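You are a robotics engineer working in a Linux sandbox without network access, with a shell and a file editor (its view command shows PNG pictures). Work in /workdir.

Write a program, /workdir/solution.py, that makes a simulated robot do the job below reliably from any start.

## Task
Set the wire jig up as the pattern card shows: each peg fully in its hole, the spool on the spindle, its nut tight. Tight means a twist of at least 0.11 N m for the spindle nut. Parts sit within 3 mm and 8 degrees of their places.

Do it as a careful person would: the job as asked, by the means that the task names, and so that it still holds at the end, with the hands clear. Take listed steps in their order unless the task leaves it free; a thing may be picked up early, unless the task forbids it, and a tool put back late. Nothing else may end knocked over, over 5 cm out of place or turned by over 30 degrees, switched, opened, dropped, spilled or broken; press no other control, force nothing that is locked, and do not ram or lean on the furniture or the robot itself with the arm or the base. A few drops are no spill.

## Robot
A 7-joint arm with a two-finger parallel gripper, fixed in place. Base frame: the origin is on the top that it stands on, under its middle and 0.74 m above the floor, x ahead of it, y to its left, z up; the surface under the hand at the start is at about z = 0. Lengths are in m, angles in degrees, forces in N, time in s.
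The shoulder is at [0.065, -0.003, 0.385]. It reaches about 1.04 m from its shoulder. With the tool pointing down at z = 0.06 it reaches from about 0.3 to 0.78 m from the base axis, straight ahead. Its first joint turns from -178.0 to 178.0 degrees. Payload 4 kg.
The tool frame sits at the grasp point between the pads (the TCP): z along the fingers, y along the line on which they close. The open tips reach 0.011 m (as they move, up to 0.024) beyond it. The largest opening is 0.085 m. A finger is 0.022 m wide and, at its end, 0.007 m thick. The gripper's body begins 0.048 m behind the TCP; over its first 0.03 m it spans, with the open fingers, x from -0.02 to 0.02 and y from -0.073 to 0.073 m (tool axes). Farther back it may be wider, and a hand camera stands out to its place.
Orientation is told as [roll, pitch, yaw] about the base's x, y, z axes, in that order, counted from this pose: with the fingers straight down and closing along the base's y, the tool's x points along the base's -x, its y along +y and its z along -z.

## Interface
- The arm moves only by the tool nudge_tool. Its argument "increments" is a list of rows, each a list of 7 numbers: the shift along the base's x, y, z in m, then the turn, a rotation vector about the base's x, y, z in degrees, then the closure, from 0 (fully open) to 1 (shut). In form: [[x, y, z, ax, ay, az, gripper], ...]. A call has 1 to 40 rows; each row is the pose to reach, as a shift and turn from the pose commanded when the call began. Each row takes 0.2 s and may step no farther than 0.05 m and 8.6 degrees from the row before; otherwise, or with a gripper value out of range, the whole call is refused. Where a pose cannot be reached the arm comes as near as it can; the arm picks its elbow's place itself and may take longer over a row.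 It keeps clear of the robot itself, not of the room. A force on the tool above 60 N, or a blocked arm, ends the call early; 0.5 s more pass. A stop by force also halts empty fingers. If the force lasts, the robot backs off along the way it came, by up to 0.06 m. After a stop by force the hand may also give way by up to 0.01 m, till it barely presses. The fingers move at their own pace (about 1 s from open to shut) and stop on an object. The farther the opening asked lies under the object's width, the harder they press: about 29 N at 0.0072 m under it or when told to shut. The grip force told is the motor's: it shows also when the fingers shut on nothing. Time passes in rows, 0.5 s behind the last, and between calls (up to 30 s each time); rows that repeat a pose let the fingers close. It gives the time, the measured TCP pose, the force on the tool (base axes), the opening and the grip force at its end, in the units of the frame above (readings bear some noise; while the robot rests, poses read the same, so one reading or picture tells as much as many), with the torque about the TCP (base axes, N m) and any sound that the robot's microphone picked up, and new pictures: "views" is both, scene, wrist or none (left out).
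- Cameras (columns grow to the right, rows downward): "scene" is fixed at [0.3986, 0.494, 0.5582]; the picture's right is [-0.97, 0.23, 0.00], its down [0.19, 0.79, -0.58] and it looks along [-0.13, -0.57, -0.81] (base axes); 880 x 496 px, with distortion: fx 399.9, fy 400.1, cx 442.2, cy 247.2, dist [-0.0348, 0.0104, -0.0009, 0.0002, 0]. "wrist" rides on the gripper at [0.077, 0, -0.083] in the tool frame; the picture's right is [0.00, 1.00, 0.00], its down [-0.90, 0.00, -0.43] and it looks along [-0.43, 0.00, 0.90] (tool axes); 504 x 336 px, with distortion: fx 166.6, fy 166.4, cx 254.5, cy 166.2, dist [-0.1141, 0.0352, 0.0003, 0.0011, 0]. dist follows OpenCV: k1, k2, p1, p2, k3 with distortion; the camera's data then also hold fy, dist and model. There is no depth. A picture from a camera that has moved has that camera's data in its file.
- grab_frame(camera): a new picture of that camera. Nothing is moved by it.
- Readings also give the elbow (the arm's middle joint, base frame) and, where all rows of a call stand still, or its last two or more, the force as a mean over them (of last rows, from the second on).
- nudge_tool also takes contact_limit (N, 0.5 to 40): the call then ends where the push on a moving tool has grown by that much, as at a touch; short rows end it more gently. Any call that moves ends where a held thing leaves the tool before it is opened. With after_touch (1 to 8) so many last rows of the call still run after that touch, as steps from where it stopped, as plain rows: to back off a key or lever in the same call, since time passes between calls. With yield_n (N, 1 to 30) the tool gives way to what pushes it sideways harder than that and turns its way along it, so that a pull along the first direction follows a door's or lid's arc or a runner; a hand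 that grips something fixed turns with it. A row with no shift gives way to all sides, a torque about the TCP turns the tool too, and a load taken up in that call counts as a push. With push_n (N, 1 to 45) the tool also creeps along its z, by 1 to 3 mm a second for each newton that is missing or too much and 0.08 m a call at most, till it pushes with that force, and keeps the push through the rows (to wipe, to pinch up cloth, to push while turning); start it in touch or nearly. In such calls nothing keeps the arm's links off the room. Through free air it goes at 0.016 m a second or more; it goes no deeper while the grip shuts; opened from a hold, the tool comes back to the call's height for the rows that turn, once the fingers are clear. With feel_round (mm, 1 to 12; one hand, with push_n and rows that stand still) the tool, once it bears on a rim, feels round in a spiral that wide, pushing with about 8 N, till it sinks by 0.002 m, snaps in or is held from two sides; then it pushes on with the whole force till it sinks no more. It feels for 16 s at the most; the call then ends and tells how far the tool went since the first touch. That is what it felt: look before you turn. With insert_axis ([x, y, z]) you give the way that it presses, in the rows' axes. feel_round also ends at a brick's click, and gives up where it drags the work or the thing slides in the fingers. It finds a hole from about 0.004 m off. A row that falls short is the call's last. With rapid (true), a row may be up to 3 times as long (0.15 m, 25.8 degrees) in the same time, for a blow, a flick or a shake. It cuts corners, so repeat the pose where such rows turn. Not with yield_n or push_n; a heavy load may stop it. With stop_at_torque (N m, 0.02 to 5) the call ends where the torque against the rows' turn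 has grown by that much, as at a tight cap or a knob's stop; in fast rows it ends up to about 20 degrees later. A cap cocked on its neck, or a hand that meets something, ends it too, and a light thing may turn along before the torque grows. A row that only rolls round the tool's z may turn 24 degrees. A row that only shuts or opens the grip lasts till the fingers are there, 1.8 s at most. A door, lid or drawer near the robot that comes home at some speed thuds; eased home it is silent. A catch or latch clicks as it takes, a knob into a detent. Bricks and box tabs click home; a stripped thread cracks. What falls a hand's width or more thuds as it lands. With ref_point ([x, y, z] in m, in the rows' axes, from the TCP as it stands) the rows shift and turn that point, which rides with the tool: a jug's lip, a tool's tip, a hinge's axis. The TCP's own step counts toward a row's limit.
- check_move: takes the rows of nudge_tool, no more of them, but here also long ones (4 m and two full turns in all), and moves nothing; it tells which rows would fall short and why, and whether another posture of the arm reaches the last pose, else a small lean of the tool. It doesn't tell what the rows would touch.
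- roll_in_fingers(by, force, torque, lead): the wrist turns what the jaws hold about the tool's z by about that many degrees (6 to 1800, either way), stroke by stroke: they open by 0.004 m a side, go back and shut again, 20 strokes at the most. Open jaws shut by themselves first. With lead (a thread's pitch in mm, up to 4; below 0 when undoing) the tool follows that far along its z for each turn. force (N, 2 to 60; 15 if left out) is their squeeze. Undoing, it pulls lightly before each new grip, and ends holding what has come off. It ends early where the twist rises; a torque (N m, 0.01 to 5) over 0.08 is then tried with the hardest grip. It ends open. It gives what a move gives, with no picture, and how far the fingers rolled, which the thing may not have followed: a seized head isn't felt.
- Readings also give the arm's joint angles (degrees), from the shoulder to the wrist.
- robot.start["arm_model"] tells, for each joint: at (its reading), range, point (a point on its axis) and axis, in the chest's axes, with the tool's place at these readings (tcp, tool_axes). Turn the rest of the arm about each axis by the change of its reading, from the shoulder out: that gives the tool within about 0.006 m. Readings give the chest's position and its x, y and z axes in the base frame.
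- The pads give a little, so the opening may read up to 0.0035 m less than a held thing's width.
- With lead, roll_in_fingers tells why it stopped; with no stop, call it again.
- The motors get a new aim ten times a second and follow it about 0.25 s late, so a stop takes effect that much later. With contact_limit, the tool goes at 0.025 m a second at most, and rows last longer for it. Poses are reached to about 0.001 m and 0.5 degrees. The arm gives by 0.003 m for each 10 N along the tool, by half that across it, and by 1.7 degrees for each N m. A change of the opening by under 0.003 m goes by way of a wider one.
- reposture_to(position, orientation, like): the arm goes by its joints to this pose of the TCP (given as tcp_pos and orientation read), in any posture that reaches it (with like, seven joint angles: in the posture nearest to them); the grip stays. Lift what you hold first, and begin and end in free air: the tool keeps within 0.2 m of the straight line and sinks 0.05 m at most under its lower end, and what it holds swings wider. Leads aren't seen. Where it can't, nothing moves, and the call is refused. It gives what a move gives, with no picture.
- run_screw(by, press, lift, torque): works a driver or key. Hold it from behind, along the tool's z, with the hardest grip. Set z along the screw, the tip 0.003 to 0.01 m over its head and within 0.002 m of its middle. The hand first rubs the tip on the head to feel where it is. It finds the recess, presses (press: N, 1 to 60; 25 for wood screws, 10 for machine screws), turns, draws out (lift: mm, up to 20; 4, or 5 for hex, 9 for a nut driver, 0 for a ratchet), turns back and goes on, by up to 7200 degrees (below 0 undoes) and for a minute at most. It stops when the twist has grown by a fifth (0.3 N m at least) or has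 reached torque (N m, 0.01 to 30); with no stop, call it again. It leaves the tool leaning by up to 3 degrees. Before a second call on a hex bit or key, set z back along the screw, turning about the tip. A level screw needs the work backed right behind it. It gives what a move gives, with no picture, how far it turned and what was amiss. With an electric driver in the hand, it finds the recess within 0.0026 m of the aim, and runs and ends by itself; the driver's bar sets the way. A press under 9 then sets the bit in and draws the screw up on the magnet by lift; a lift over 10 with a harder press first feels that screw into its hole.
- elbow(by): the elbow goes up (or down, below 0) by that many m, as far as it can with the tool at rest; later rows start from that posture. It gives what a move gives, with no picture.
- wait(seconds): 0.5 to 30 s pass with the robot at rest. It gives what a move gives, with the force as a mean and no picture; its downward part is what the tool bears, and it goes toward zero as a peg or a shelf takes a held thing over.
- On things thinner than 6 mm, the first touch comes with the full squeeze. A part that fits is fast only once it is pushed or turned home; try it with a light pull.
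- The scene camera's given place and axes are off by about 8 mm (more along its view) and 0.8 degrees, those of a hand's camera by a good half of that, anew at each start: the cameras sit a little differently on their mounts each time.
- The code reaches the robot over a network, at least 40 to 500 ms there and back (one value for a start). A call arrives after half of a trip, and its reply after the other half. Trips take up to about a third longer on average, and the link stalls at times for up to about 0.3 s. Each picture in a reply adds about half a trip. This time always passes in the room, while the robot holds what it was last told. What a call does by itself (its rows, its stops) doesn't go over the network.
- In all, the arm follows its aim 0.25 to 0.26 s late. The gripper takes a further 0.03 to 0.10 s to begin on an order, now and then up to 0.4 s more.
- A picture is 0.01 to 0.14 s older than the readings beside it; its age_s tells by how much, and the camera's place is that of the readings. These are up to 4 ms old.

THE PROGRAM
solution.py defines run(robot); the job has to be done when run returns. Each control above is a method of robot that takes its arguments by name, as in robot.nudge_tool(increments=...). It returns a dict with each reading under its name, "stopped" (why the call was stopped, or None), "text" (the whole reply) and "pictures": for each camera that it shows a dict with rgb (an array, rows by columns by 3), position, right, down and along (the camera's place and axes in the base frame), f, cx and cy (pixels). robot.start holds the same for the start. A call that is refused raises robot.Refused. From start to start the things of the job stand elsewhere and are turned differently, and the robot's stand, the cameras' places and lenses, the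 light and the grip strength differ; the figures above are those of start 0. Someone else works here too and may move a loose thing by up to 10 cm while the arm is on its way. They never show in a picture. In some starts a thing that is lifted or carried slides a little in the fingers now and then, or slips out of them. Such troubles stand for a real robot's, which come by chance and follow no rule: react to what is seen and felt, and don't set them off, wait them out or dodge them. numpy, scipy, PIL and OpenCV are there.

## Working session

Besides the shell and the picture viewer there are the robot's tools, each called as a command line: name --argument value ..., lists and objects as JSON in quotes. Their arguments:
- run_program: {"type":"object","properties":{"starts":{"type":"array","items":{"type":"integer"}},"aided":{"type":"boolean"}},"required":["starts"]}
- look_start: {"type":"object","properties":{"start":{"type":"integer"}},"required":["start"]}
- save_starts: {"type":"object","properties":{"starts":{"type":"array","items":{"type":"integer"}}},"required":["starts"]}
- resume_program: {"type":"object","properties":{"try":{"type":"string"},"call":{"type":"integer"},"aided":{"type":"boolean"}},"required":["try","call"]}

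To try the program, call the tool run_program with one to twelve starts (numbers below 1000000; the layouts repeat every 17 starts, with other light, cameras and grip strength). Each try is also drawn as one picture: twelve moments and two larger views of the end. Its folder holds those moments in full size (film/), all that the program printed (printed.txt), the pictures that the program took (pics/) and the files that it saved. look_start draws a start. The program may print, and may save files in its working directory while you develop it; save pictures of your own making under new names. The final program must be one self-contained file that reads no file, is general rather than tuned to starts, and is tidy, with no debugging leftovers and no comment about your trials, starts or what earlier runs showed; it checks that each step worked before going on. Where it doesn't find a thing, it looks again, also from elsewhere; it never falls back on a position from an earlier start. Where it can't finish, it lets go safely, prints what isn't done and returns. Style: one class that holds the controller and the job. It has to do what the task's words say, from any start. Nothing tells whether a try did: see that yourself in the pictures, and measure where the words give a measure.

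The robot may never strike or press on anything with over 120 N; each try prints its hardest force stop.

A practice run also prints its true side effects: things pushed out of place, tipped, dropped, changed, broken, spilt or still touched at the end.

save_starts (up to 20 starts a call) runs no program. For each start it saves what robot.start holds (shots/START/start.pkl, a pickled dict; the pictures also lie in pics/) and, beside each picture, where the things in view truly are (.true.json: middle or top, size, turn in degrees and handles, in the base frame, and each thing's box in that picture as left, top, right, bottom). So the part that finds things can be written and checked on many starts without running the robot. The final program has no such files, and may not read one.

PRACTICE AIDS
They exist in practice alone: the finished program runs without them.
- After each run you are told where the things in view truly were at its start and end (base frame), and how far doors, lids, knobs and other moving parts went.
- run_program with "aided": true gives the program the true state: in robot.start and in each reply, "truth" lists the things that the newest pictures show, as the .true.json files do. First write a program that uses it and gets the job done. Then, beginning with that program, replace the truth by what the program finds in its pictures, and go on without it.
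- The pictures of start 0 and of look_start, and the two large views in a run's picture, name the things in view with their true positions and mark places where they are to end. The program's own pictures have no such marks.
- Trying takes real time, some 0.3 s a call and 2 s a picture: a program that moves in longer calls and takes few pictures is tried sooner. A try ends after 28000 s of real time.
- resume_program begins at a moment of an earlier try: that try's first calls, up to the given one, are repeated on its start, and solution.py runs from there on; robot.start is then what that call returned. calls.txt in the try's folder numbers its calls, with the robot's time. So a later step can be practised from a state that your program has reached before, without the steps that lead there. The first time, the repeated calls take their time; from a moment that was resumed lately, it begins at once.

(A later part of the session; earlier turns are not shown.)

View /tmp/a.png

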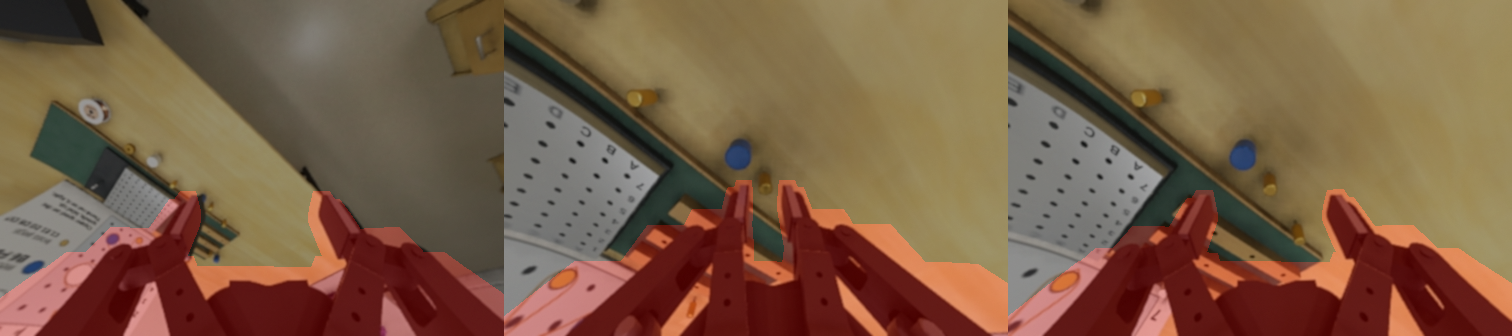

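```bash
cd /workdir && ls -la . src dev runs && cat src/p0_head.py src/p1_geometry.py
```

```text
.:
total 64
drwxr-xr-x  8 agent agent  4096 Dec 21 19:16 .
drwxr-xr-x 22 root  root   4096 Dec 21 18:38 ..
drwxr-xr-x  2 agent agent  4096 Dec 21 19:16 dev
drwxr-xr-x  2 agent agent  4096 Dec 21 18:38 pics
drwxr-xr-x  6 agent agent  4096 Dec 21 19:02 runs
drwxr-xr-x 23 agent agent  4096 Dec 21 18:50 shots
-rw-r--r--  1 agent agent 26652 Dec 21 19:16 solution.py
drwxr-xr-x  2 agent agent  4096 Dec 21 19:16 src
drwxr-xr-x  3 agent agent  4096 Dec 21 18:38 start0

dev:
total 44
drwxr-xr-x 2 agent agent 4096 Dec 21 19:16 .
drwxr-xr-x 8 agent agent 4096 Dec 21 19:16 ..
-rw-r--r-- 1 agent agent 3682 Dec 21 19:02 base.py
-rw-r--r-- 1 agent agent 3814 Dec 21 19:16 collect1.py
-rw-r--r-- 1 agent agent  200 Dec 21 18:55 d0.npy
-rw-r--r-- 1 agent agent 1261 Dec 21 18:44 e1.py
-rw-r--r-- 1 agent agent 1545 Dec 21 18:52 e2.py
-rw-r--r-- 1 agent agent 1904 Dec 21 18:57 e3.py
-rw-r--r-- 1 agent agent 2562 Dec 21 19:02 e4.py
-rw-r--r-- 1 agent agent 1687 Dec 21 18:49 geo.py
-rw-r--r-- 1 agent agent  699 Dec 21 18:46 mont.py

runs:
total 24
drwxr-xr-x 6 agent agent 4096 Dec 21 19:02 .
drwxr-xr-x 8 agent agent 4096 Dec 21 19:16 ..
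drwxr-xr-x 4 agent agent 4096 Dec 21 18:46 002_start0
drwxr-xr-x 4 agent agent 4096 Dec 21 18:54 004_start0
drwxr-xr-x 4 agent agent 4096 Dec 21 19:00 005_start0
drwxr-xr-x 4 agent agent 4096 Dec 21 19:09 006_start0

src:
total 36
drwxr-xr-x 2 agent agent  4096 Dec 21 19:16 .
drwxr-xr-x 8 agent agent  4096 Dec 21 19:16 ..
-rw-r--r-- 1 agent agent  2085 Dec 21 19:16 p0_head.py
-rw-r--r-- 1 agent agent  9422 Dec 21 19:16 p1_geometry.py
-rw-r--r-- 1 agent agent 11331 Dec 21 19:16 p5_motion.py
"""Sets the wire jig up as its pattern card shows: pegs, spool and thumb nut.

The hand camera is calibrated on the jig's holes. Each part is measured from several sides just
before it is picked, stood up in the hand if it lies or leans, and felt into its place.
Lengths are in m, angles in degrees, forces in N.
"""
from functools import lru_cache
from itertools import product
from types import SimpleNamespace as Record

import cv2
import numpy as np
from scipy import ndimage
from scipy.optimize import least_squares
from scipy.spatial.transform import Rotation

UP = np.array([0.0, 0.0, 1.0])
TOOL_DOWN = np.diag([-1.0, 1.0, -1.0])
WIDE = 0.0853                                   # the fingers' full opening
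PAD_HALF, PAD_LENGTH = 0.011, 0.0375
CAMERA = np.array([0.077, 0.0, -0.083])         # the hand camera in the tool frame

# A part is a stack of rods (radius, from, to) along its axis, which points down once it is fitted.
PIN = (0.002, 0.010, 0.021)
SHAPES = {
    "large former": [(0.014, -0.010, 0.010), PIN],
    "medium former": [(0.010, -0.010, 0.010), PIN],
    "brass peg": [(0.006, -0.010, 0.010), PIN],
    "spool": [(0.027, -0.011, 0.011)],
    "nut": [(0.0125, -0.007, 0.007)],
}
PEGS = ("large former", "medium former", "brass peg")

# The jig's frame: the middle hole on the plate's top, x from column A to G, y from row 7 to 1.
CELLS = [(column, row) for column in range(7) for row in range(7)]
GRID = np.array([[column - 3, 3 - row, 0.0] for column, row in CELLS])
JIG_PITCH, PLATE_HALF, JIG_HEIGHT = 0.020, 0.080, 0.022
SPINDLE = np.array([0.115, 0.020, -0.012])      # its foot
SPINDLE_LENGTH = 0.036

# The parts board's frame: its middle on the table, with the rails towards -x.
BOARD_HALF, BOARD_TOP, RAIL_TOP = np.array([0.290, 0.095]), 0.012, 0.026
RAILS = [((-0.277, y - 0.0115), (-0.107, y + 0.0115)) for y in (-0.052, 0.0, 0.052)]

# The card's frame: the middle dot of its drawing, x to the right, y up its face.
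CARD_PITCH, CARD_LEAN, CARD_MIDDLE = 0.032, 30.0, 0.121
CARD_LOW, CARD_HIGH = np.array([-0.144, -0.132]), np.array([0.276, 0.167])


# ---------------------------------------------------------------- geometry

def unit(v):
    return v / np.maximum(np.linalg.norm(v, axis=-1, keepdims=True), 1e-12)


def turn(vector):
    """The rotation matrix of a rotation vector."""
    return Rotation.from_rotvec(vector, degrees=True).as_matrix()


def turn_between(start, end):
    """The rotation vector that takes one orientation to another."""
    return Rotation.from_matrix(end @ np.swapaxes(start, -1, -2)).as_rotvec(degrees=True)


def angle(a, b):
    return np.degrees(np.arccos(np.clip(np.sum(unit(a) * unit(b), axis=-1), -1, 1)))


def swing(a, b):
    """The shortest rotation that takes direction a to direction b."""
    return turn(unit(np.cross(a, b)) * angle(a, b))


def axes_along(z):
    """Some right-handed axes whose third one is z."""
    x = unit(np.cross(np.where(np.abs(z[..., 2:]) < 0.9, UP, [1.0, 0, 0]), z))
    return np.stack([x, np.cross(z, x), z], axis=-1)


def frame(p, R):
    return Record(p=np.array(p, float), R=np.array(R, float))


def to_world(pose, points):
    return np.asarray(points) @ pose.R.T + pose.p


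def to_local(pose, points):
    return (np.asarray(points) - pose.p) @ pose.R


def mesh(*ranges):
    """All combinations of the given coordinates, one point a row."""
    return np.stack(np.meshgrid(*ranges, indexing="ij"), axis=-1).reshape(-1, len(ranges))


def box(pose, low, high, margin=0.0):
    low, high = np.array(low), np.array(high)
    return Record(p=to_world(pose, (low + high) / 2), R=pose.R, half=(high - low) / 2, round=False,
                  margin=margin)


def rod(origin, axis, radius, start, end, margin=0.0):
    return Record(p=origin + axis * (start + end) / 2, R=axes_along(axis), round=True, margin=margin,
                  half=np.array([radius, radius, (end - start) / 2]))


def part_solids(part, margin=0.0):
    return [rod(part.p, part.axis, *piece, margin) for piece in SHAPES[part.kind]]


def gap_to(solid, points):
    """The signed distance of points from a box or rod."""
    local = to_local(solid, points)
    if solid.round:
        local = np.stack([np.hypot(local[..., 0], local[..., 1]), local[..., 2]], axis=-1)
    excess = np.abs(local) - solid.half[-local.shape[-1]:]
    return np.linalg.norm(np.maximum(excess, 0), axis=-1) + np.minimum(excess.max(axis=-1), 0)


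def clearance(points, solids, far=0.03):
    """The least distance, up to `far`, of a set of points from the table and the solids' margins."""
    least = min(far, points[:, 2].min())
    for solid in solids:
        extent = np.abs(solid.R) @ solid.half + least + solid.margin
        near = points[np.all(np.abs(points - solid.p) < np.maximum(extent, solid.half.max()), axis=1)]
        if len(near):
            least = min(least, gap_to(solid, near).min() - solid.margin)
    return least


def hidden(eye, points, solids):
    """Which points lie behind one of the boxes as seen from eye."""
    blocked = np.zeros(points.shape[:-1], bool)
    for solid in solids:
        start = to_local(solid, eye)
        step = to_local(solid, points) - start + 1e-12
        a, b = (-solid.half - start) / step, (solid.half - start) / step
        enter, leave = np.minimum(a, b).max(axis=-1), np.maximum(a, b).min(axis=-1)
        blocked |= (enter < leave) & (enter < 0.995) & (leave > 0)
    return blocked


def skin(low, high, spacing):
    """Points on the faces of an axis-parallel box."""
    points = mesh(*[np.linspace(a, b, int(np.ceil((b - a) / spacing)) + 1) for a, b in zip(low, high)])
    return points[np.any(np.isclose(points, low) | np.isclose(points, high), axis=1)]


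def tube(radius, start, end, spacing):
    """Points on the side of a rod along z."""
    around = np.linspace(0, 2 * np.pi, max(8, int(2 * np.pi * radius / spacing)), endpoint=False)
    a, z = mesh(around, np.linspace(start, end, int((end - start) / spacing) + 2)).T
    return np.c_[radius * np.cos(a), radius * np.sin(a), z]


def part_points(part):
    points = np.vstack([tube(*piece, 0.004) for piece in SHAPES[part.kind]])
    return to_world(frame(part.p, axes_along(part.axis)), points)


def fingertip(opening):
    """How far the tips reach beyond the TCP: the fingers swing on links."""
    return np.sqrt(0.057 ** 2 - (opening / 2 - 0.005) ** 2) - 0.0328


@lru_cache(maxsize=None)
def hand_pieces(opening):
    """Convex pieces of the fingers and of the rest of the hand, as points in the tool frame."""
    tip, y = fingertip(opening), opening / 2
    finger = [skin((-PAD_HALF, y, tip - PAD_LENGTH), (PAD_HALF, y + 0.007, tip), 0.0037),
              skin((-0.008, y + 0.007, tip - PAD_LENGTH), (0.008, y + 0.013, tip - 0.005), 0.006),
              skin((-0.015, y, tip - 0.056), (0.015, y + 0.028, tip - 0.038), 0.008),
              skin((-0.019, y / 2 + 0.003, tip - 0.078), (0.019, min(y + 0.044, 0.074), tip - 0.054), 0.01)]
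    body = [skin((-0.020, -0.074, -0.100), (0.020, 0.074, -0.050), 0.012),
            skin((0.062, -0.016, -0.118), (0.095, 0.016, -0.082), 0.009),
            skin((-0.057, -0.016, -0.125), (-0.030, 0.016, -0.084), 0.009),
            skin((0.030, -0.048, -0.172), (0.082, 0.048, -0.136), 0.018),
            tube(0.039, -0.200, -0.100, 0.016), tube(0.052, -0.360, -0.215, 0.03)]
    return finger + [piece * [1, -1, 1] for piece in finger], body


@lru_cache(maxsize=None)
def hand_points(opening):
    fingers, body = hand_pieces(opening)
    return np.vstack(fingers), np.vstack(body)


def jig_solids(jig):
    foot = to_world(jig, SPINDLE)
    return [box(jig, (-PLATE_HALF, -PLATE_HALF, -0.012), (PLATE_HALF, PLATE_HALF, 0)),
            box(jig, (-0.083, -0.083, -JIG_HEIGHT), (0.150, 0.083, -0.012)),
            rod(foot, jig.R[:, 2], 0.0045, 0, SPINDLE_LENGTH)]


def board_solids(board):
    return [box(board, (*-BOARD_HALF, 0), (*BOARD_HALF, BOARD_TOP))] + [
        box(board, (*low, BOARD_TOP), (*high, RAIL_TOP)) for low, high in RAILS]


def card_solid(card):
    return box(card, (*CARD_LOW, -0.08), (*CARD_HIGH, 0), margin=0.004)


def stand_solids():
    base = frame(np.zeros(3), np.eye(3))
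    return [box(base, (-0.09, -0.145, 0), (0.13, 0.22, 0.105), margin=0.01),
            rod(np.array([0.06, 0, 0]), UP, 0.05, 0, 0.45, margin=0.02),
            rod(np.array([-0.055, 0.15, 0]), UP, 0.03, 0, 1.0, margin=0.02)]


# ---------------------------------------------------------------- cameras

def make_view(picture, mount=np.zeros(9), opening=None):
    """A picture with its camera model. `mount` corrects the camera's place, turn and lens."""
    u, _, vt = np.linalg.svd(np.array([picture["right"], picture["down"], picture["along"]]).T)
    view = Record(rgb=np.asarray(picture["rgb"], np.float32), told=frame(picture["position"], u @ vt),
                  lens=np.array([picture["f"], picture.get("fy", picture["f"]), picture["cx"], picture["cy"]]),
                  dist=np.array(picture.get("dist", np.zeros(5)), float), opening=opening, maps={})
    remount(view, mount)
    view.free = np.ones(view.rgb.shape[:2], np.float32)
    if opening is not None:
        view.free -= hand_mask(view, round(opening, 3))
    return view


def remount(view, mount):
    view.p, view.R = to_world(view.told, mount[:3]), view.told.R @ turn(mount[3:6])
    view.focal, view.centre = view.lens[:2] * (1 + mount[6]), view.lens[2:] + mount[7:9]
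    return view


def project(view, points):
    """The pixels at which points appear; those far out of sight land far outside the picture."""
    local = to_local(view, points)
    depth = np.maximum(local[..., 2], 1e-4)
    x, y = np.clip(local[..., 0] / depth, -5, 5), np.clip(local[..., 1] / depth, -5, 5)
    k1, k2, p1, p2, k3 = view.dist
    r2 = x * x + y * y
    k = 1 + r2 * (k1 + r2 * (k2 + r2 * k3))
    bent = np.stack([x * k + 2 * p1 * x * y + p2 * (r2 + 2 * x * x),
                     y * k + 2 * p2 * x * y + p1 * (r2 + 2 * y * y)], axis=-1)
    return bent * view.focal + view.centre


def hand_mask(view, opening):
    """Where the hand covers its own camera's picture, with a margin."""
    tilt = np.radians(25.5)
    mounted = np.array([[0, -np.cos(tilt), -np.sin(tilt)], [1, 0, 0], [0, -np.sin(tilt), np.cos(tilt)]])
    camera = Record(p=CAMERA, R=mounted, dist=view.dist, focal=view.lens[:2], centre=view.lens[2:])
    shift = to_local(view.told, view.p)
    camera.p, camera.R = CAMERA + mounted @ shift, mounted @ view.told.R.T @ view.R
    fingers, body = hand_pieces(opening)
    mask = np.zeros(view.rgb.shape[:2], np.uint8)
    for piece in fingers + body[:1]:
        pixels = np.clip(project(camera, piece), -2000, 2000).astype(np.int32)
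        cv2.fillConvexPoly(mask, cv2.convexHull(pixels), 1)
    return cv2.dilate(mask, np.ones((7, 7), np.uint8))


def sample(image, pixels):
    """An image's values at any array of pixel positions; zero outside of it."""
    flat = pixels.reshape(-1, 2).astype(np.float32)
    padded = np.vstack([flat, np.zeros((-len(flat) % 512, 2), np.float32)]).reshape(-1, 512, 2)
    values = cv2.remap(image, padded, None, cv2.INTER_LINEAR, borderMode=cv2.BORDER_CONSTANT)
    return values.reshape(-1, *image.shape[2:])[:len(flat)].reshape(*pixels.shape[:-1], *image.shape[2:])


def sheet(pose, low, high, step):
    """A grid of points in a frame's x-y plane, indexed [x, y]."""
    x, y = (np.arange(a, b + step / 2, step) for a, b in zip(low, high))
    return to_world(pose, mesh(x, y, [0.0])).reshape(len(x), len(y), 3)
```

```bash
cd /workdir && cat src/p5_motion.py dev/collect1.py
```

```text
# ---------------------------------------------------------------- the robot and its job

class JigSetter:
    def __init__(self, robot):
        self.robot, self.reading = robot, robot.start
        self.aim = self.measured()              # the pose last commanded
        self.doubt = 1.0                        # variance of that, in units of the arm's own scatter
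        self.opening = WIDE
        self.mount = np.zeros(9)
        self.board = self.card = self.jig = self.held = None
        self.loose, self.fitted = [], {}
        model = robot.start["arm_model"]
        joints = np.array(model["point"]) + robot.start["chest position"]
        self.shoulder = np.array([*joints[0, :2], joints[1, 2]])
        self.upper_arm, self.forearm = (np.linalg.norm(joints[k + 2] - joints[k]) for k in (1, 3))
        self.hand_length = np.linalg.norm(np.array(model["tcp"]) - model["point"][5])

    # ------------------------------------------------------------ the arm

    def measured(self):
        orientation = Rotation.from_euler("xyz", self.reading["orientation"], degrees=True)
        return frame(self.reading["tcp_pos"], orientation.as_matrix() @ TOOL_DOWN)

    def posture(self, pose):
        """The elbow-up joint angles that reach a pose with some room to spare, or None."""
        wrist = pose.p - self.hand_length * pose.R[:, 2] - self.shoulder
        span, a, b = np.linalg.norm(wrist), self.upper_arm, self.forearm
        bend = np.degrees(np.arccos(np.clip((span ** 2 - a * a - b * b) / (2 * a * b), -1, 1)))
        if not 14 < bend < 141:
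            return None
        lean = angle(wrist, UP) - np.degrees(np.arcsin(b * np.sin(np.radians(bend)) / span))
        heading = np.degrees(np.arctan2(wrist[1], wrist[0]))
        M = (turn(heading * UP) @ turn([0, lean + bend, 0])).T @ pose.R * [-1, -1, 1]
        fold = angle(M[:, 2], UP)
        first, last = -np.degrees([np.arctan2(M[1, 2], M[0, 2]), np.arctan2(M[2, 1], -M[2, 0])])
        if abs(first) > 110:
            first, fold, last = first % 360 - 180, -fold, last % 360 - 180
        if abs(fold) > 110 or abs(last) > 160 or abs(self.polar(pose)[5]) > 155:
            return None
        return [heading, lean, 0.0, bend, first, fold, last]

    def polar(self, pose):
        """Radius, heading, height, two tilts and spin; the spin is 0 with the camera outward."""
        x, y, _ = pose.p - self.shoulder
        heading = np.degrees(np.arctan2(y, x))
        R = turn(-heading * UP) @ pose.R
        tilt = unit(np.cross(-UP, R[:, 2])) * angle(-UP, R[:, 2])
        camera_side = turn(-tilt) @ R[:, 0]
        return np.array([np.hypot(x, y), heading, pose.p[2], *tilt[:2],
                         np.degrees(np.arctan2(camera_side[1], camera_side[0]))])

    def from_polar(self, values):
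        radius, heading, height, tilt_x, tilt_y, spin = values
        outward = turn(heading * UP)
        return frame(self.shoulder * [1, 1, 0] + outward[:, 0] * radius + height * UP,
                     outward @ turn([tilt_x, tilt_y, 0]) @ turn(spin * UP) * [1, -1, -1])

    def fixtures(self):
        solids = board_solids(self.board) if self.board else []
        return solids + (jig_solids(self.jig) if self.jig else []) + ([card_solid(self.card)] if self.card else [])

    def obstacles(self, but=None):
        parts = [part for part in self.loose + list(self.fitted.values()) if part is not but]
        return stand_solids() + self.fixtures() + [s for part in parts for s in part_solids(part, part.margin)]

    def room(self, pose, solids, opening=None, load=None):
        """The clearance of the hand, and of the part that it carries, at a pose."""
        points = hand_points(round(self.opening if opening is None else opening, 3))
        points += (part_points(load),) if load else ()
        return clearance(to_world(pose, np.vstack(points)), solids)

    def rows(self, poses):
        closure = float(np.clip(1 - self.opening / WIDE, 0, 1))
        return [[*map(float, pose.p - self.aim.p), *map(float, turn_between(self.aim.R, pose.R)), closure]
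                for pose in poses]

    def send(self, poses, **options):
        """Runs poses as the rows of one call and keeps track of the pose commanded."""
        self.reading = self.robot.nudge_tool(increments=self.rows(poses), **options)
        stopped, now = self.reading["stopped"], self.measured()
        if stopped and "row's line" in stopped:
            way = unit(poses[-1].p - self.aim.p)
            self.aim, self.doubt = frame(self.aim.p + way * (way @ (now.p - self.aim.p)), self.aim.R), self.doubt + 0.3
        elif stopped:
            self.aim, self.doubt = now, 0.3
        elif "push_n" in options:
            self.aim, self.doubt = now, 50.0
        else:
            self.aim = poses[-1]
        return stopped

    def settle(self):
        """In free air the measured pose tells where the commanded one lies."""
        now, self.doubt = self.measured(), self.doubt + 0.01
        gain = self.doubt / (self.doubt + 1)
        self.aim = frame(self.aim.p + gain * (now.p - self.aim.p),
                         turn(gain * turn_between(self.aim.R, now.R)) @ self.aim.R)
        self.doubt *= 1 - gain

    def line(self, p, R=None, step=0.03, **options):
        """Moves straight to a pose; returns why it stopped early, or None."""
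        shift, twist = p - self.aim.p, turn_between(self.aim.R, self.aim.R if R is None else R)
        count = int(np.clip(np.ceil(max(np.linalg.norm(shift) / step, np.linalg.norm(twist) / 7)), 1, 40))
        return self.send([frame(self.aim.p + shift * k, turn(twist * k) @ self.aim.R)
                          for k in np.arange(1, count + 1) / count], **options)

    def set_fingers(self, opening):
        self.opening = float(np.clip(opening, 0, WIDE))
        self.send([self.aim])

    def route(self, goal, height):
        """Poses from here to the goal, by way of the given height if that is above either end."""
        start, end = self.polar(self.aim), self.polar(goal)
        corners = [np.r_[v[:2], max(v[2], height), v[3:]] for v in (start, end)]
        stops, poses = [start, *corners, end], []
        for a, b in zip(stops, stops[1:]):
            dense = [self.from_polar(a + (b - a) * k) for k in np.linspace(0, 1, 9)]
            shift = max(np.linalg.norm(q.p - r.p) for q, r in zip(dense, dense[1:]))
            twist = max(np.linalg.norm(turn_between(q.R, r.R)) for q, r in zip(dense, dense[1:]))
            count = int(np.ceil(8 * max(shift / 0.042, twist / 7.2) - 1e-6))
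            poses += [self.from_polar(a + (b - a) * (k + 1) / count) for k in range(count)]
        return poses or [goal]

    def clear_route(self, goal):
        """The lowest route on which the hand keeps clear of everything, or None."""
        solids = self.obstacles()
        ends = [self.room(pose, solids, load=self.held) for pose in (self.aim, goal)]
        for height in (0.0, 0.10, 0.13, 0.17, 0.22, 0.28, 0.34):
            poses = self.route(goal, height)
            halfway = [frame((a.p + b.p) / 2, b.R) for a, b in zip([self.aim] + poses, poses)]
            for pose in poses + halfway:
                near = [end + 0.15 * np.linalg.norm(pose.p - at.p) for end, at in zip(ends, (self.aim, goal))]
                if self.room(pose, solids, load=self.held) < min(0.02, *near) - 0.002:
                    break
            else:
                return poses
        return None

    def follow(self, poses):
        """Runs a route in as few calls as the rows' limits allow; tells whether it got there."""
        while poses:
            count = 1
            while count < min(40, len(poses)) and np.linalg.norm(turn_between(self.aim.R, poses[count].R)) < 100:
                count += 1
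            if self.send(poses[:count]):
                return False
            poses = poses[count:]
        self.settle()
        return True

    def reposture(self, pose):
        """Takes a pose in free air with the elbow up and the wrist unwound."""
        orientation = Rotation.from_matrix(pose.R @ TOOL_DOWN).as_euler("xyz", degrees=True)
        try:
            self.reading = self.robot.reposture_to(position=pose.p.tolist(), orientation=orientation.tolist(),
                                                   like=[float(q) for q in self.posture(pose)])
        except self.robot.Refused:
            return False
        self.aim, self.doubt = (self.measured(), 1.0) if self.reading["stopped"] else (pose, 0.0)
        return not self.reading["stopped"]

    def unwind(self, spin=0.0):
        """Rises above the card and takes the arm's plain posture there."""
        self.line(self.aim.p + UP * max(0.0, 0.36 - self.aim.p[2]), step=0.04)
        radius, heading = self.polar(self.aim)[:2]
        return self.reposture(self.from_polar([np.clip(radius, 0.35, 0.55), heading, 0.38, 0, 0, spin]))

    def travel(self, goal):
        """Goes to a pose in free air; tells whether it got there."""
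        for _ in range(2):
            poses = self.clear_route(goal)
            if poses and self.follow(poses):
                return True
            if not self.unwind(self.polar(goal)[5]):
                break
        return False

    # ------------------------------------------------------------ looking

    def snap(self):
        picture = self.robot.grab_frame(camera="wrist")["pictures"]["wrist"]
        return make_view(picture, self.mount, self.reading["gripper_width"])

    def viewpoints(self, target, distances, spots, slants=(0, 50), unlike=(), tilts=(0, 15, 30, 45)):
        """Poses that show a target at one of the picture's spots, the handiest first."""
        now, heading = self.polar(self.aim), self.polar(frame(target, self.aim.R))[1]
        settings = [now[3:]] + [(tilt * np.cos(a), tilt * np.sin(a), spin) for tilt in tilts
                                for a in np.radians(range(0, 360 if tilt else 1, 45)) for spin in range(-135, 136, 27)]
        options = []
        for setting in settings:
            R = self.from_polar([0, heading, 0, *setting]).R
            effort = np.linalg.norm(setting - now[3:]) / 60 + np.hypot(*setting[:2]) / 100
            for ahead, aside in spots:
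                ray = R @ unit(np.array([-np.tan(np.radians(ahead)), np.tan(np.radians(aside)), 1]))
                novelty = min([angle(ray, other) for other in unlike], default=60)
                if slants[0] <= angle(ray, -UP) <= slants[1] and novelty > 22:
                    options += [(effort - min(novelty, 55) / 20 + 3 * distance / distances[0],
                                 target - ray * distance - R @ CAMERA, R) for distance in distances]
        solids, fixtures = self.obstacles(), self.fixtures()
        for _, p, R in sorted(options, key=lambda option: option[0]):
            pose = frame(p, R)
            if (self.posture(pose) and not hidden(to_world(pose, CAMERA), target, fixtures)
                    and self.room(pose, solids, load=self.held) > 0.018):
                yield pose

    def look(self, target, *arguments, **options):
        """Takes a picture of a target from the handiest viewpoint that can be reached, or None."""
        for _, pose in zip(range(3), self.viewpoints(target, *arguments, **options)):
            if self.travel(pose):
                return self.snap()
        return None


import pickle, time
def run(robot):
    J=JigSetter(robot); log=[]; things={}
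    def note(tr):
        for t in tr or []:
            key=t['name'],tuple(t['centre'])
            things[key]=t
    grab=robot.grab_frame
    def snap(tag=None,cam='wrist'):
        r=robot.grab_frame(camera=cam); note(r['truth'])
        log.append(dict(tag=J.tag,cam=cam,pic=r['pictures'][cam],width=J.reading['gripper_width'],truth=r['truth'],q=J.reading['joint angles'],tcp=J.reading['tcp_pos'],ori=J.reading['orientation']))
        ik=J.posture(J.aim)
        print(J.tag,J.reading['clock'],'%.0f'%(time.time()-t0),J.reading['tcp_pos'],np.round(J.polar(J.aim)[3:]),J.reading['joint angles'],None if ik is None else np.round(ik))
        return make_view(r['pictures'][cam],J.mount,J.reading['gripper_width'])
    J.snap=snap; t0=time.time(); note(robot.start['truth'])
    send=J.send
    def send2(poses,**k):
        s=send(poses,**k)
        if s: print('STOPPED',s)
        return s
    J.send=send2
    def get(n): return [t for t in things.values() if t['name']==n]
    jig=get('wire jig')[0]; Rj=turn(jig['yaw']*UP)
    J.unwind(90*np.sign(J.polar(J.aim)[5])); J.tag='scene'; snap(cam='scene'); snap()
    c=np.array(get('jig parts board')[0]['centre'] if get('jig parts board') else jig['centre'])*[1,1,0]
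    def above(c,h,direction,tag):
        # camera over c, tool x along +-direction
        best=None
        for sgn in (1,-1):
            for tilt in (0,15,-15,30,-30,40):
                x=sgn*direction; out=unit((c-J.shoulder)*[1,1,0])
                R=turn(np.cross(out,UP)*tilt)@np.c_[x,np.cross(-UP,x),-UP]
                ray=R@unit(np.array([-.12,0,1]))
                pose=frame(c-ray*h-R@CAMERA,R)
                if J.posture(pose) and J.room(pose,J.obstacles())>.02:
                    cost=abs(tilt)*4+abs(J.polar(pose)[5]-J.polar(J.aim)[5])
                    if best is None or cost<best[0]: best=cost,pose
        J.tag=tag
        if best and J.travel(best[1]): snap()
        else: print('NO POSE',tag)
    yaw=get('jig parts board')[0]['yaw'] if get('jig parts board') else jig['yaw']
    B=turn(yaw*UP)
    above(c,.42,B[:,1],'high'); above(c,.42,B[:,0],'high')
    b=get('jig parts board')[0]; J.board=frame(np.array(b['centre'])*[1,1,0],turn(b['yaw']*UP)); B=J.board.R
    k=get('jig pattern card')[0]; K=turn(k['yaw']*UP); Rk=K@turn([90-CARD_LEAN,0,0])
    foot=np.array(k['centre'])*[1,1,0]-K[:,1]*.0965
    J.card=frame(foot+Rk@[-.066,.138,0],Rk)
    J.jig=frame(np.array(jig['centre'])*[1,1,0]-Rj[:,0]*.0335+UP*.034,Rj)
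    J.tag='card'; J.look(J.card.p+Rk[:,2]*.01,(.25,.3),[(10,0),(0,30),(0,-30)],slants=(35,65),unlike=[-Rk[:,0],Rk[:,0],unit(Rk[:,0]-.8*Rk[:,2]),unit(-Rk[:,0]-.8*Rk[:,2])])
    for x in (-.32,-.16,0,.16,.32): above(J.board.p+B[:,0]*x,.26,B[:,0],'survey')
    names={'copper spool':'spool','spindle nut':'nut'}
    last={}
    for t in things.values():
        n=names.get(t['name'],t['name'])
        if n in SHAPES and not any(p.kind==n and np.linalg.norm(p.p-t['centre'])<.015 for p in J.loose):
            J.loose.append(Record(kind=n,p=np.array(t['centre']),axis=-UP,margin=.01,tilt=t['tilt']))
    J.tag='cal'; seen=[]
    for k in range(4):
        v=J.look(J.jig.p+UP*.001,(.16,.18),[(8,0)],slants=(0,10) if k==0 else (25,42),unlike=seen)
        if v: seen.append(unit(J.jig.p-v.p))
    todo=list(J.loose)
    while todo:
        todo.sort(key=lambda p:np.linalg.norm(p.p-J.aim.p)); p=todo.pop(0); seen=[]
        J.tag=(p.kind,tuple(p.p),p.tilt)
        for k in range(3):
            v=J.look(p.p,(.125,.145,.17,.2),[(22,0),(18,30),(18,-30),(-8,28),(-8,-28),(0,0)],slants=(15,48),unlike=seen)
            if v: seen.append(unit(p.p-v.p))
            else: print('NO VIEW',J.tag)
    pickle.dump(dict(log=log,start=robot.start),open('log.pkl','wb'))
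```

run_program --starts '[18,20]' --aided true

```text
start 18: the program ran to its end; ended at 125 s after 94 calls; force stops 0; side effects: none; picture: runs/007_start18/film.png
truly, at the start (base frame, m): wire jig middle [0.482, 0.113, 0.035], turned 49.0 degrees; large former middle [0.557, 0.355, 0.028], turned 68.0 degrees; large former middle [0.547, 0.426, 0.016], turned -170.0 degrees; medium former middle [0.709, 0.407, 0.016], turned -135.0 degrees; medium former middle [0.412, 0.257, 0.016], turned 18.0 degrees; brass peg middle [0.619, 0.423, 0.016], turned 120.0 degrees; brass peg middle [0.484, 0.339, 0.016], turned -124.0 degrees; brass peg middle [0.413, 0.199, 0.028], turned -137.0 degrees; brass peg middle [0.523, 0.291, 0.028], turned -127.0 degrees; brass peg middle [0.66, 0.358, 0.028], turned -138.0 degrees; copper spool middle [0.334, -0.09, 0.023], turned 48.0 degrees; spindle nut middle [0.344, 0.189, 0.007], turned 136.0 degrees
truly, at the end (base frame, m): wire jig middle [0.482, 0.113, 0.035], turned 49.0 degrees; large former middle [0.557, 0.355, 0.028], turned 68.0 degrees; large former middle [0.547, 0.426, 0.016], turned -170.0 degrees; medium former middle [0.709, 0.407, 0.016], turned -135.0 degrees; medium former middle [0.412, 0.257, 0.016], turned 18.0 degrees; brass peg middle [0.619, 0.423, 0.016], turned 120.0 degrees; brass peg middle [0.484, 0.339, 0.016], turned -124.0 degrees; brass peg middle [0.413, 0.199, 0.028], turned -137.0 degrees; brass peg middle [0.523, 0.291, 0.028], turned -127.0 degrees; brass peg middle [0.66, 0.358, 0.028], turned -138.0 degrees; copper spool middle [0.334, -0.09, 0.023], turned 48.0 degrees; spindle nut middle [0.344, 0.189, 0.007], turned 136.0 degrees; jig parts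 board middle [0.478, 0.144, 0.013], turned -135.0 degrees; jig pattern card middle [0.66, -0.041, 0.133], turned -130.0 degrees
9] [22. 76.  0. 36.  0. 68. 63.]
('medium former', (np.float64(0.709), np.float64(0.407), np.float64(0.016)), 0) 88.7 121 [0.6462, 0.33, 0.0705] [-11.  10.  57.] [38.5, 85.5, 39.7, 15.6, -28.6, 92.6, 57.1] [34. 85.  0. 15. 10. 91. 51.]
('medium former', (np.float64(0.709), np.float64(0.407), np.float64(0.016)), 0) 91.4 125 [0.7185, 0.2904, 0.0645] [ 0.  0. 35.] [30.3, 81.9, 38.2, 24.8, -38.8, 78.6, 43.9] [24. 81.  0. 24. -0. 75. 35.]
('medium former', (np.float64(0.709), np.float64(0.407), np.float64(0.016)), 0) 94.0 129 [0.7659, 0.3588, 0.0626] [  1. -15.  59.] [33.1, 81.0, 33.1, 28.8, -38.3, 60.7, 70.6] [26. 80.  0. 28. -2. 57. 61.]
('brass peg', (np.float64(0.619), np.float64(0.423), np.float64(0.016)), 0) 97.0 134 [0.5637, 0.3375, 0.0689] [-11.  10.  57.] [53.1, 73.3, 39.7, 52.9, -28.2, 73.0, 67.0] [39. 70.  0. 51. 11. 70. 47.]
('brass peg', (np.float64(0.619), np.float64(0.423), np.float64(0.016)), 0) 99.9 138 [0.6422, 0.3068, 0.0646] [ 0. -0. 36.] [41.9, 71.7, 38.0, 54.9, -40.6, 64.3, 56.1] [28. 68.  0. 54. -0. 57. 36.]
('brass peg', (np.float64(0.619), np.float64(0.423), np.float64(0.016)), 0) 102.6 143 [0.6625, 0.3541, 0.0921] [-30.  -3.  61.] [56.2, 81.0, 51.6, 38.3, -21.8, 71.4, 55.9] [43. 76.  0. 37. 31. 73. 37.]
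('large former', (np.float64(0.547), np.float64(0.426), np.float64(0.016)), 0) 104.9 146 [0.5407, 0.3717, 0.0811] [-30.  -5.  64.] [75.0, 72.0, 49.1, 72.4, -21.1, 49.9, 62.5] [52. 63.  0. 71. 38. 54. 24.]
('large former', (np.float64(0.547), np.float64(0.426), np.float64(0.016)), 0) 107.9 151 [0.567, 0.346, 0.0904] [-24.  18.  34.] [52.4, 84.7, 50.2, 24.5, -27.1, 98.2, 34.1] [44. 82.  0. 23. 20. 98. 23.]
('large former', (np.float64(0.547), np.float64(0.426), np.float64(0.016)), 0) 113.0 158 [0.4475, 0.385, 0.0515] [ 15.  -1. -57.] [60.5, 66.3, 44.6, 85.9, -67.3, 62.6, -3.3] [ 36.  59.   0.  85. -23.  40. -31.]
('spool', (np.float64(0.334), np.float64(-0.09), np.float64(0.023)), 0) 118.1 164 [0.364, 0.0045, 0.0727] [ 14.  -6. -76.] [23.4, 58.3, 54.9, 139.1, -93.8, 59.1, 31.9] [ -14.   44.    0.  138. -102.   15.   41.]
('spool', (np.float64(0.334), np.float64(-0.09), np.float64(0.023)), 0) 120.6 168 [0.3295, -0.0633, 0.1069] [ 45.  -4. -86.] [-18.6, 65.4, 50.0, 128.2, -71.8, 85.4, 29.8] [-53.  53.   0. 127. -54.  45.   8.]
('spool', (np.float64(0.334), np.float64(-0.09), np.float64(0.023)), 0) 124.3 172 [0.3412, 0.0181, 0.0488] [   0.   -0. -130.] [42.4, 62.8, 56.6, 139.2, -95.5, 48.2, -35.9] [   4.   47.    0.  138.    0.   -5. -130.]

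start 20: the program ran to its end; ended at 170 s after 98 calls; force stops 0; side effects: pressed on wally- with the arm or base; picture: runs/007_start20/film.png
truly, at the start (base frame, m): wire jig middle [0.444, 0.194, 0.032], turned -79.0 degrees; large former middle [0.663, 0.198, 0.016], turned 51.0 degrees; large former middle [0.679, -0.054, 0.016], turned -79.0 degrees; medium former middle [0.564, 0.014, 0.028], turned -93.0 degrees; medium former middle [0.784, -0.079, 0.016], turned -158.0 degrees; brass peg middle [0.792, -0.045, 0.016], turned 32.0 degrees; brass peg middle [0.828, 0.131, 0.016], turned 27.0 degrees; brass peg middle [0.514, -0.029, 0.028], turned 176.0 degrees; brass peg middle [0.614, 0.153, 0.028], turned 158.0 degrees; brass peg middle [0.653, 0.157, 0.028], turned 85.0 degrees; copper spool middle [0.275, 0.189, 0.011], turned -155.0 degrees; spindle nut middle [0.215, 0.068, 0.019], turned -111.0 degrees; jig parts board middle [0.49, 0.064, 0.013], turned -180.0 degrees
truly, at the end (base frame, m): wire jig middle [0.444, 0.194, 0.032], turned -79.0 degrees; large former middle [0.663, 0.198, 0.016], turned 51.0 degrees; large former middle [0.679, -0.054, 0.016], turned -79.0 degrees; medium former middle [0.564, 0.014, 0.028], turned -93.0 degrees; medium former middle [0.784, -0.079, 0.016], turned -158.0 degrees; brass peg middle [0.792, -0.045, 0.016], turned 32.0 degrees; brass peg middle [0.828, 0.131, 0.016], turned 27.0 degrees; brass peg middle [0.514, -0.029, 0.028], turned 176.0 degrees; brass peg middle [0.614, 0.153, 0.028], turned 158.0 degrees; brass peg middle [0.653, 0.157, 0.028], turned 85.0 degrees; copper spool middle [0.275, 0.189, 0.011], turned -155.0 degrees; spindle nut middle [0.215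, 0.068, 0.019], turned -111.0 degrees; jig parts board middle [0.49, 0.064, 0.013], turned -180.0 degrees; jig pattern card middle [0.47, -0.211, 0.133], turned 178.0 degrees
oat64(0.016)), 0) 130.2 149 [0.8365, 0.1548, 0.052] [  -0.  -15. -137.] [14.1, 80.6, 13.6, 28.6, -15.1, 56.8, -132.0] [  11.   80.    0.   29.    1.   56. -137.]
('brass peg', (np.float64(0.828), np.float64(0.131), np.float64(0.016)), 0) 132.7 152 [0.8296, 0.2396, 0.0461] [  -2.  -15. -144.] [20.1, 86.8, 16.4, 14.7, -14.2, 64.5, -143.7] [  18.   86.    0.   17.    3.   63. -146.]
('brass peg', (np.float64(0.828), np.float64(0.131), np.float64(0.016)), 0) 137.2 157 [0.8327, 0.2034, 0.0423] [ -1. -15. -59.] [16.4, 83.4, 6.9, 23.6, -5.9, 58.2, -58.4] [ 15.  84.   0.  23.   2.  58. -60.]
('brass peg', (np.float64(0.792), np.float64(-0.045), np.float64(0.016)), 0) 141.0 162 [0.7771, -0.0202, 0.0486] [ -0.  -0. -56.] [-0.3, 81.2, 7.2, 25.6, -7.3, 73.4, -54.1] [ -2.  81.   0.  26.   0.  73. -56.]
('brass peg', (np.float64(0.792), np.float64(-0.045), np.float64(0.016)), 0) 144.3 166 [0.6868, 0.0023, 0.0616] [ -0.  -0. -60.] [2.4, 64.4, 4.9, 64.0, -5.5, 51.6, -56.4] [  0.  65.   0.  64.   0.  51. -60.]
('brass peg', (np.float64(0.792), np.float64(-0.045), np.float64(0.016)), 0) 147.2 170 [0.7445, 0.0618, 0.0593] [ -0.   0. -36.] [5.0, 73.7, -0.4, 41.5, 0.5, 64.9, -35.9] [  5.  73.   0.  42.   0.  65. -36.]
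('large former', (np.float64(0.679), np.float64(-0.054), np.float64(0.016)), 180) 150.3 174 [0.5795, -0.0554, 0.0698] [ -0.  15. -26.] [-6.4, 61.9, -0.7, 71.1, 0.9, 61.8, -26.5] [ -6.  62.   0.  71.   0.  62. -26.]
('large former', (np.float64(0.679), np.float64(-0.054), np.float64(0.016)), 180) 153.1 178 [0.6448, 0.0529, 0.0718] [  2.  15. -36.] [3.5, 69.9, -1.0, 50.4, -1.3, 74.5, -34.6] [  4.  70.   0.  50.  -2.  75. -34.]
('large former', (np.float64(0.679), np.float64(-0.054), np.float64(0.016)), 180) 155.6 182 [0.6599, -0.0451, 0.0548] [ 11.  10. -28.] [-11.4, 70.8, -5.3, 52.3, -5.0, 68.5, -20.5] [ -9.  70.   0.  53. -10.  69. -18.]
('medium former', (np.float64(0.784), np.float64(-0.079), np.float64(0.016)), 0) 158.2 185 [0.7295, -0.0469, 0.0757] [ 11.  10. -30.] [-9.3, 83.9, -4.2, 16.5, -6.1, 90.7, -24.7] [ -9.  83.   0.  18. -10.  90. -24.]
('medium former', (np.float64(0.784), np.float64(-0.079), np.float64(0.016)), 0) 161.3 188 [0.7087, -0.0127, 0.0652] [ 1. 15. -5.] [-1.8, 85.5, -1.5, 14.3, 0.5, 95.2, -4.6] [-2. 85.  0. 15. -1. 95. -5.]
('medium former', (np.float64(0.784), np.float64(-0.079), np.float64(0.016)), 0) 169.0 196 [0.7519, 0.0154, 0.0669] [  18.  -24. -116.] [-12.8, 63.6, -8.6, 76.9, -38.3, 24.1, -70.6] [ -8.  63.   0.  77. -51.  28. -63.]
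```

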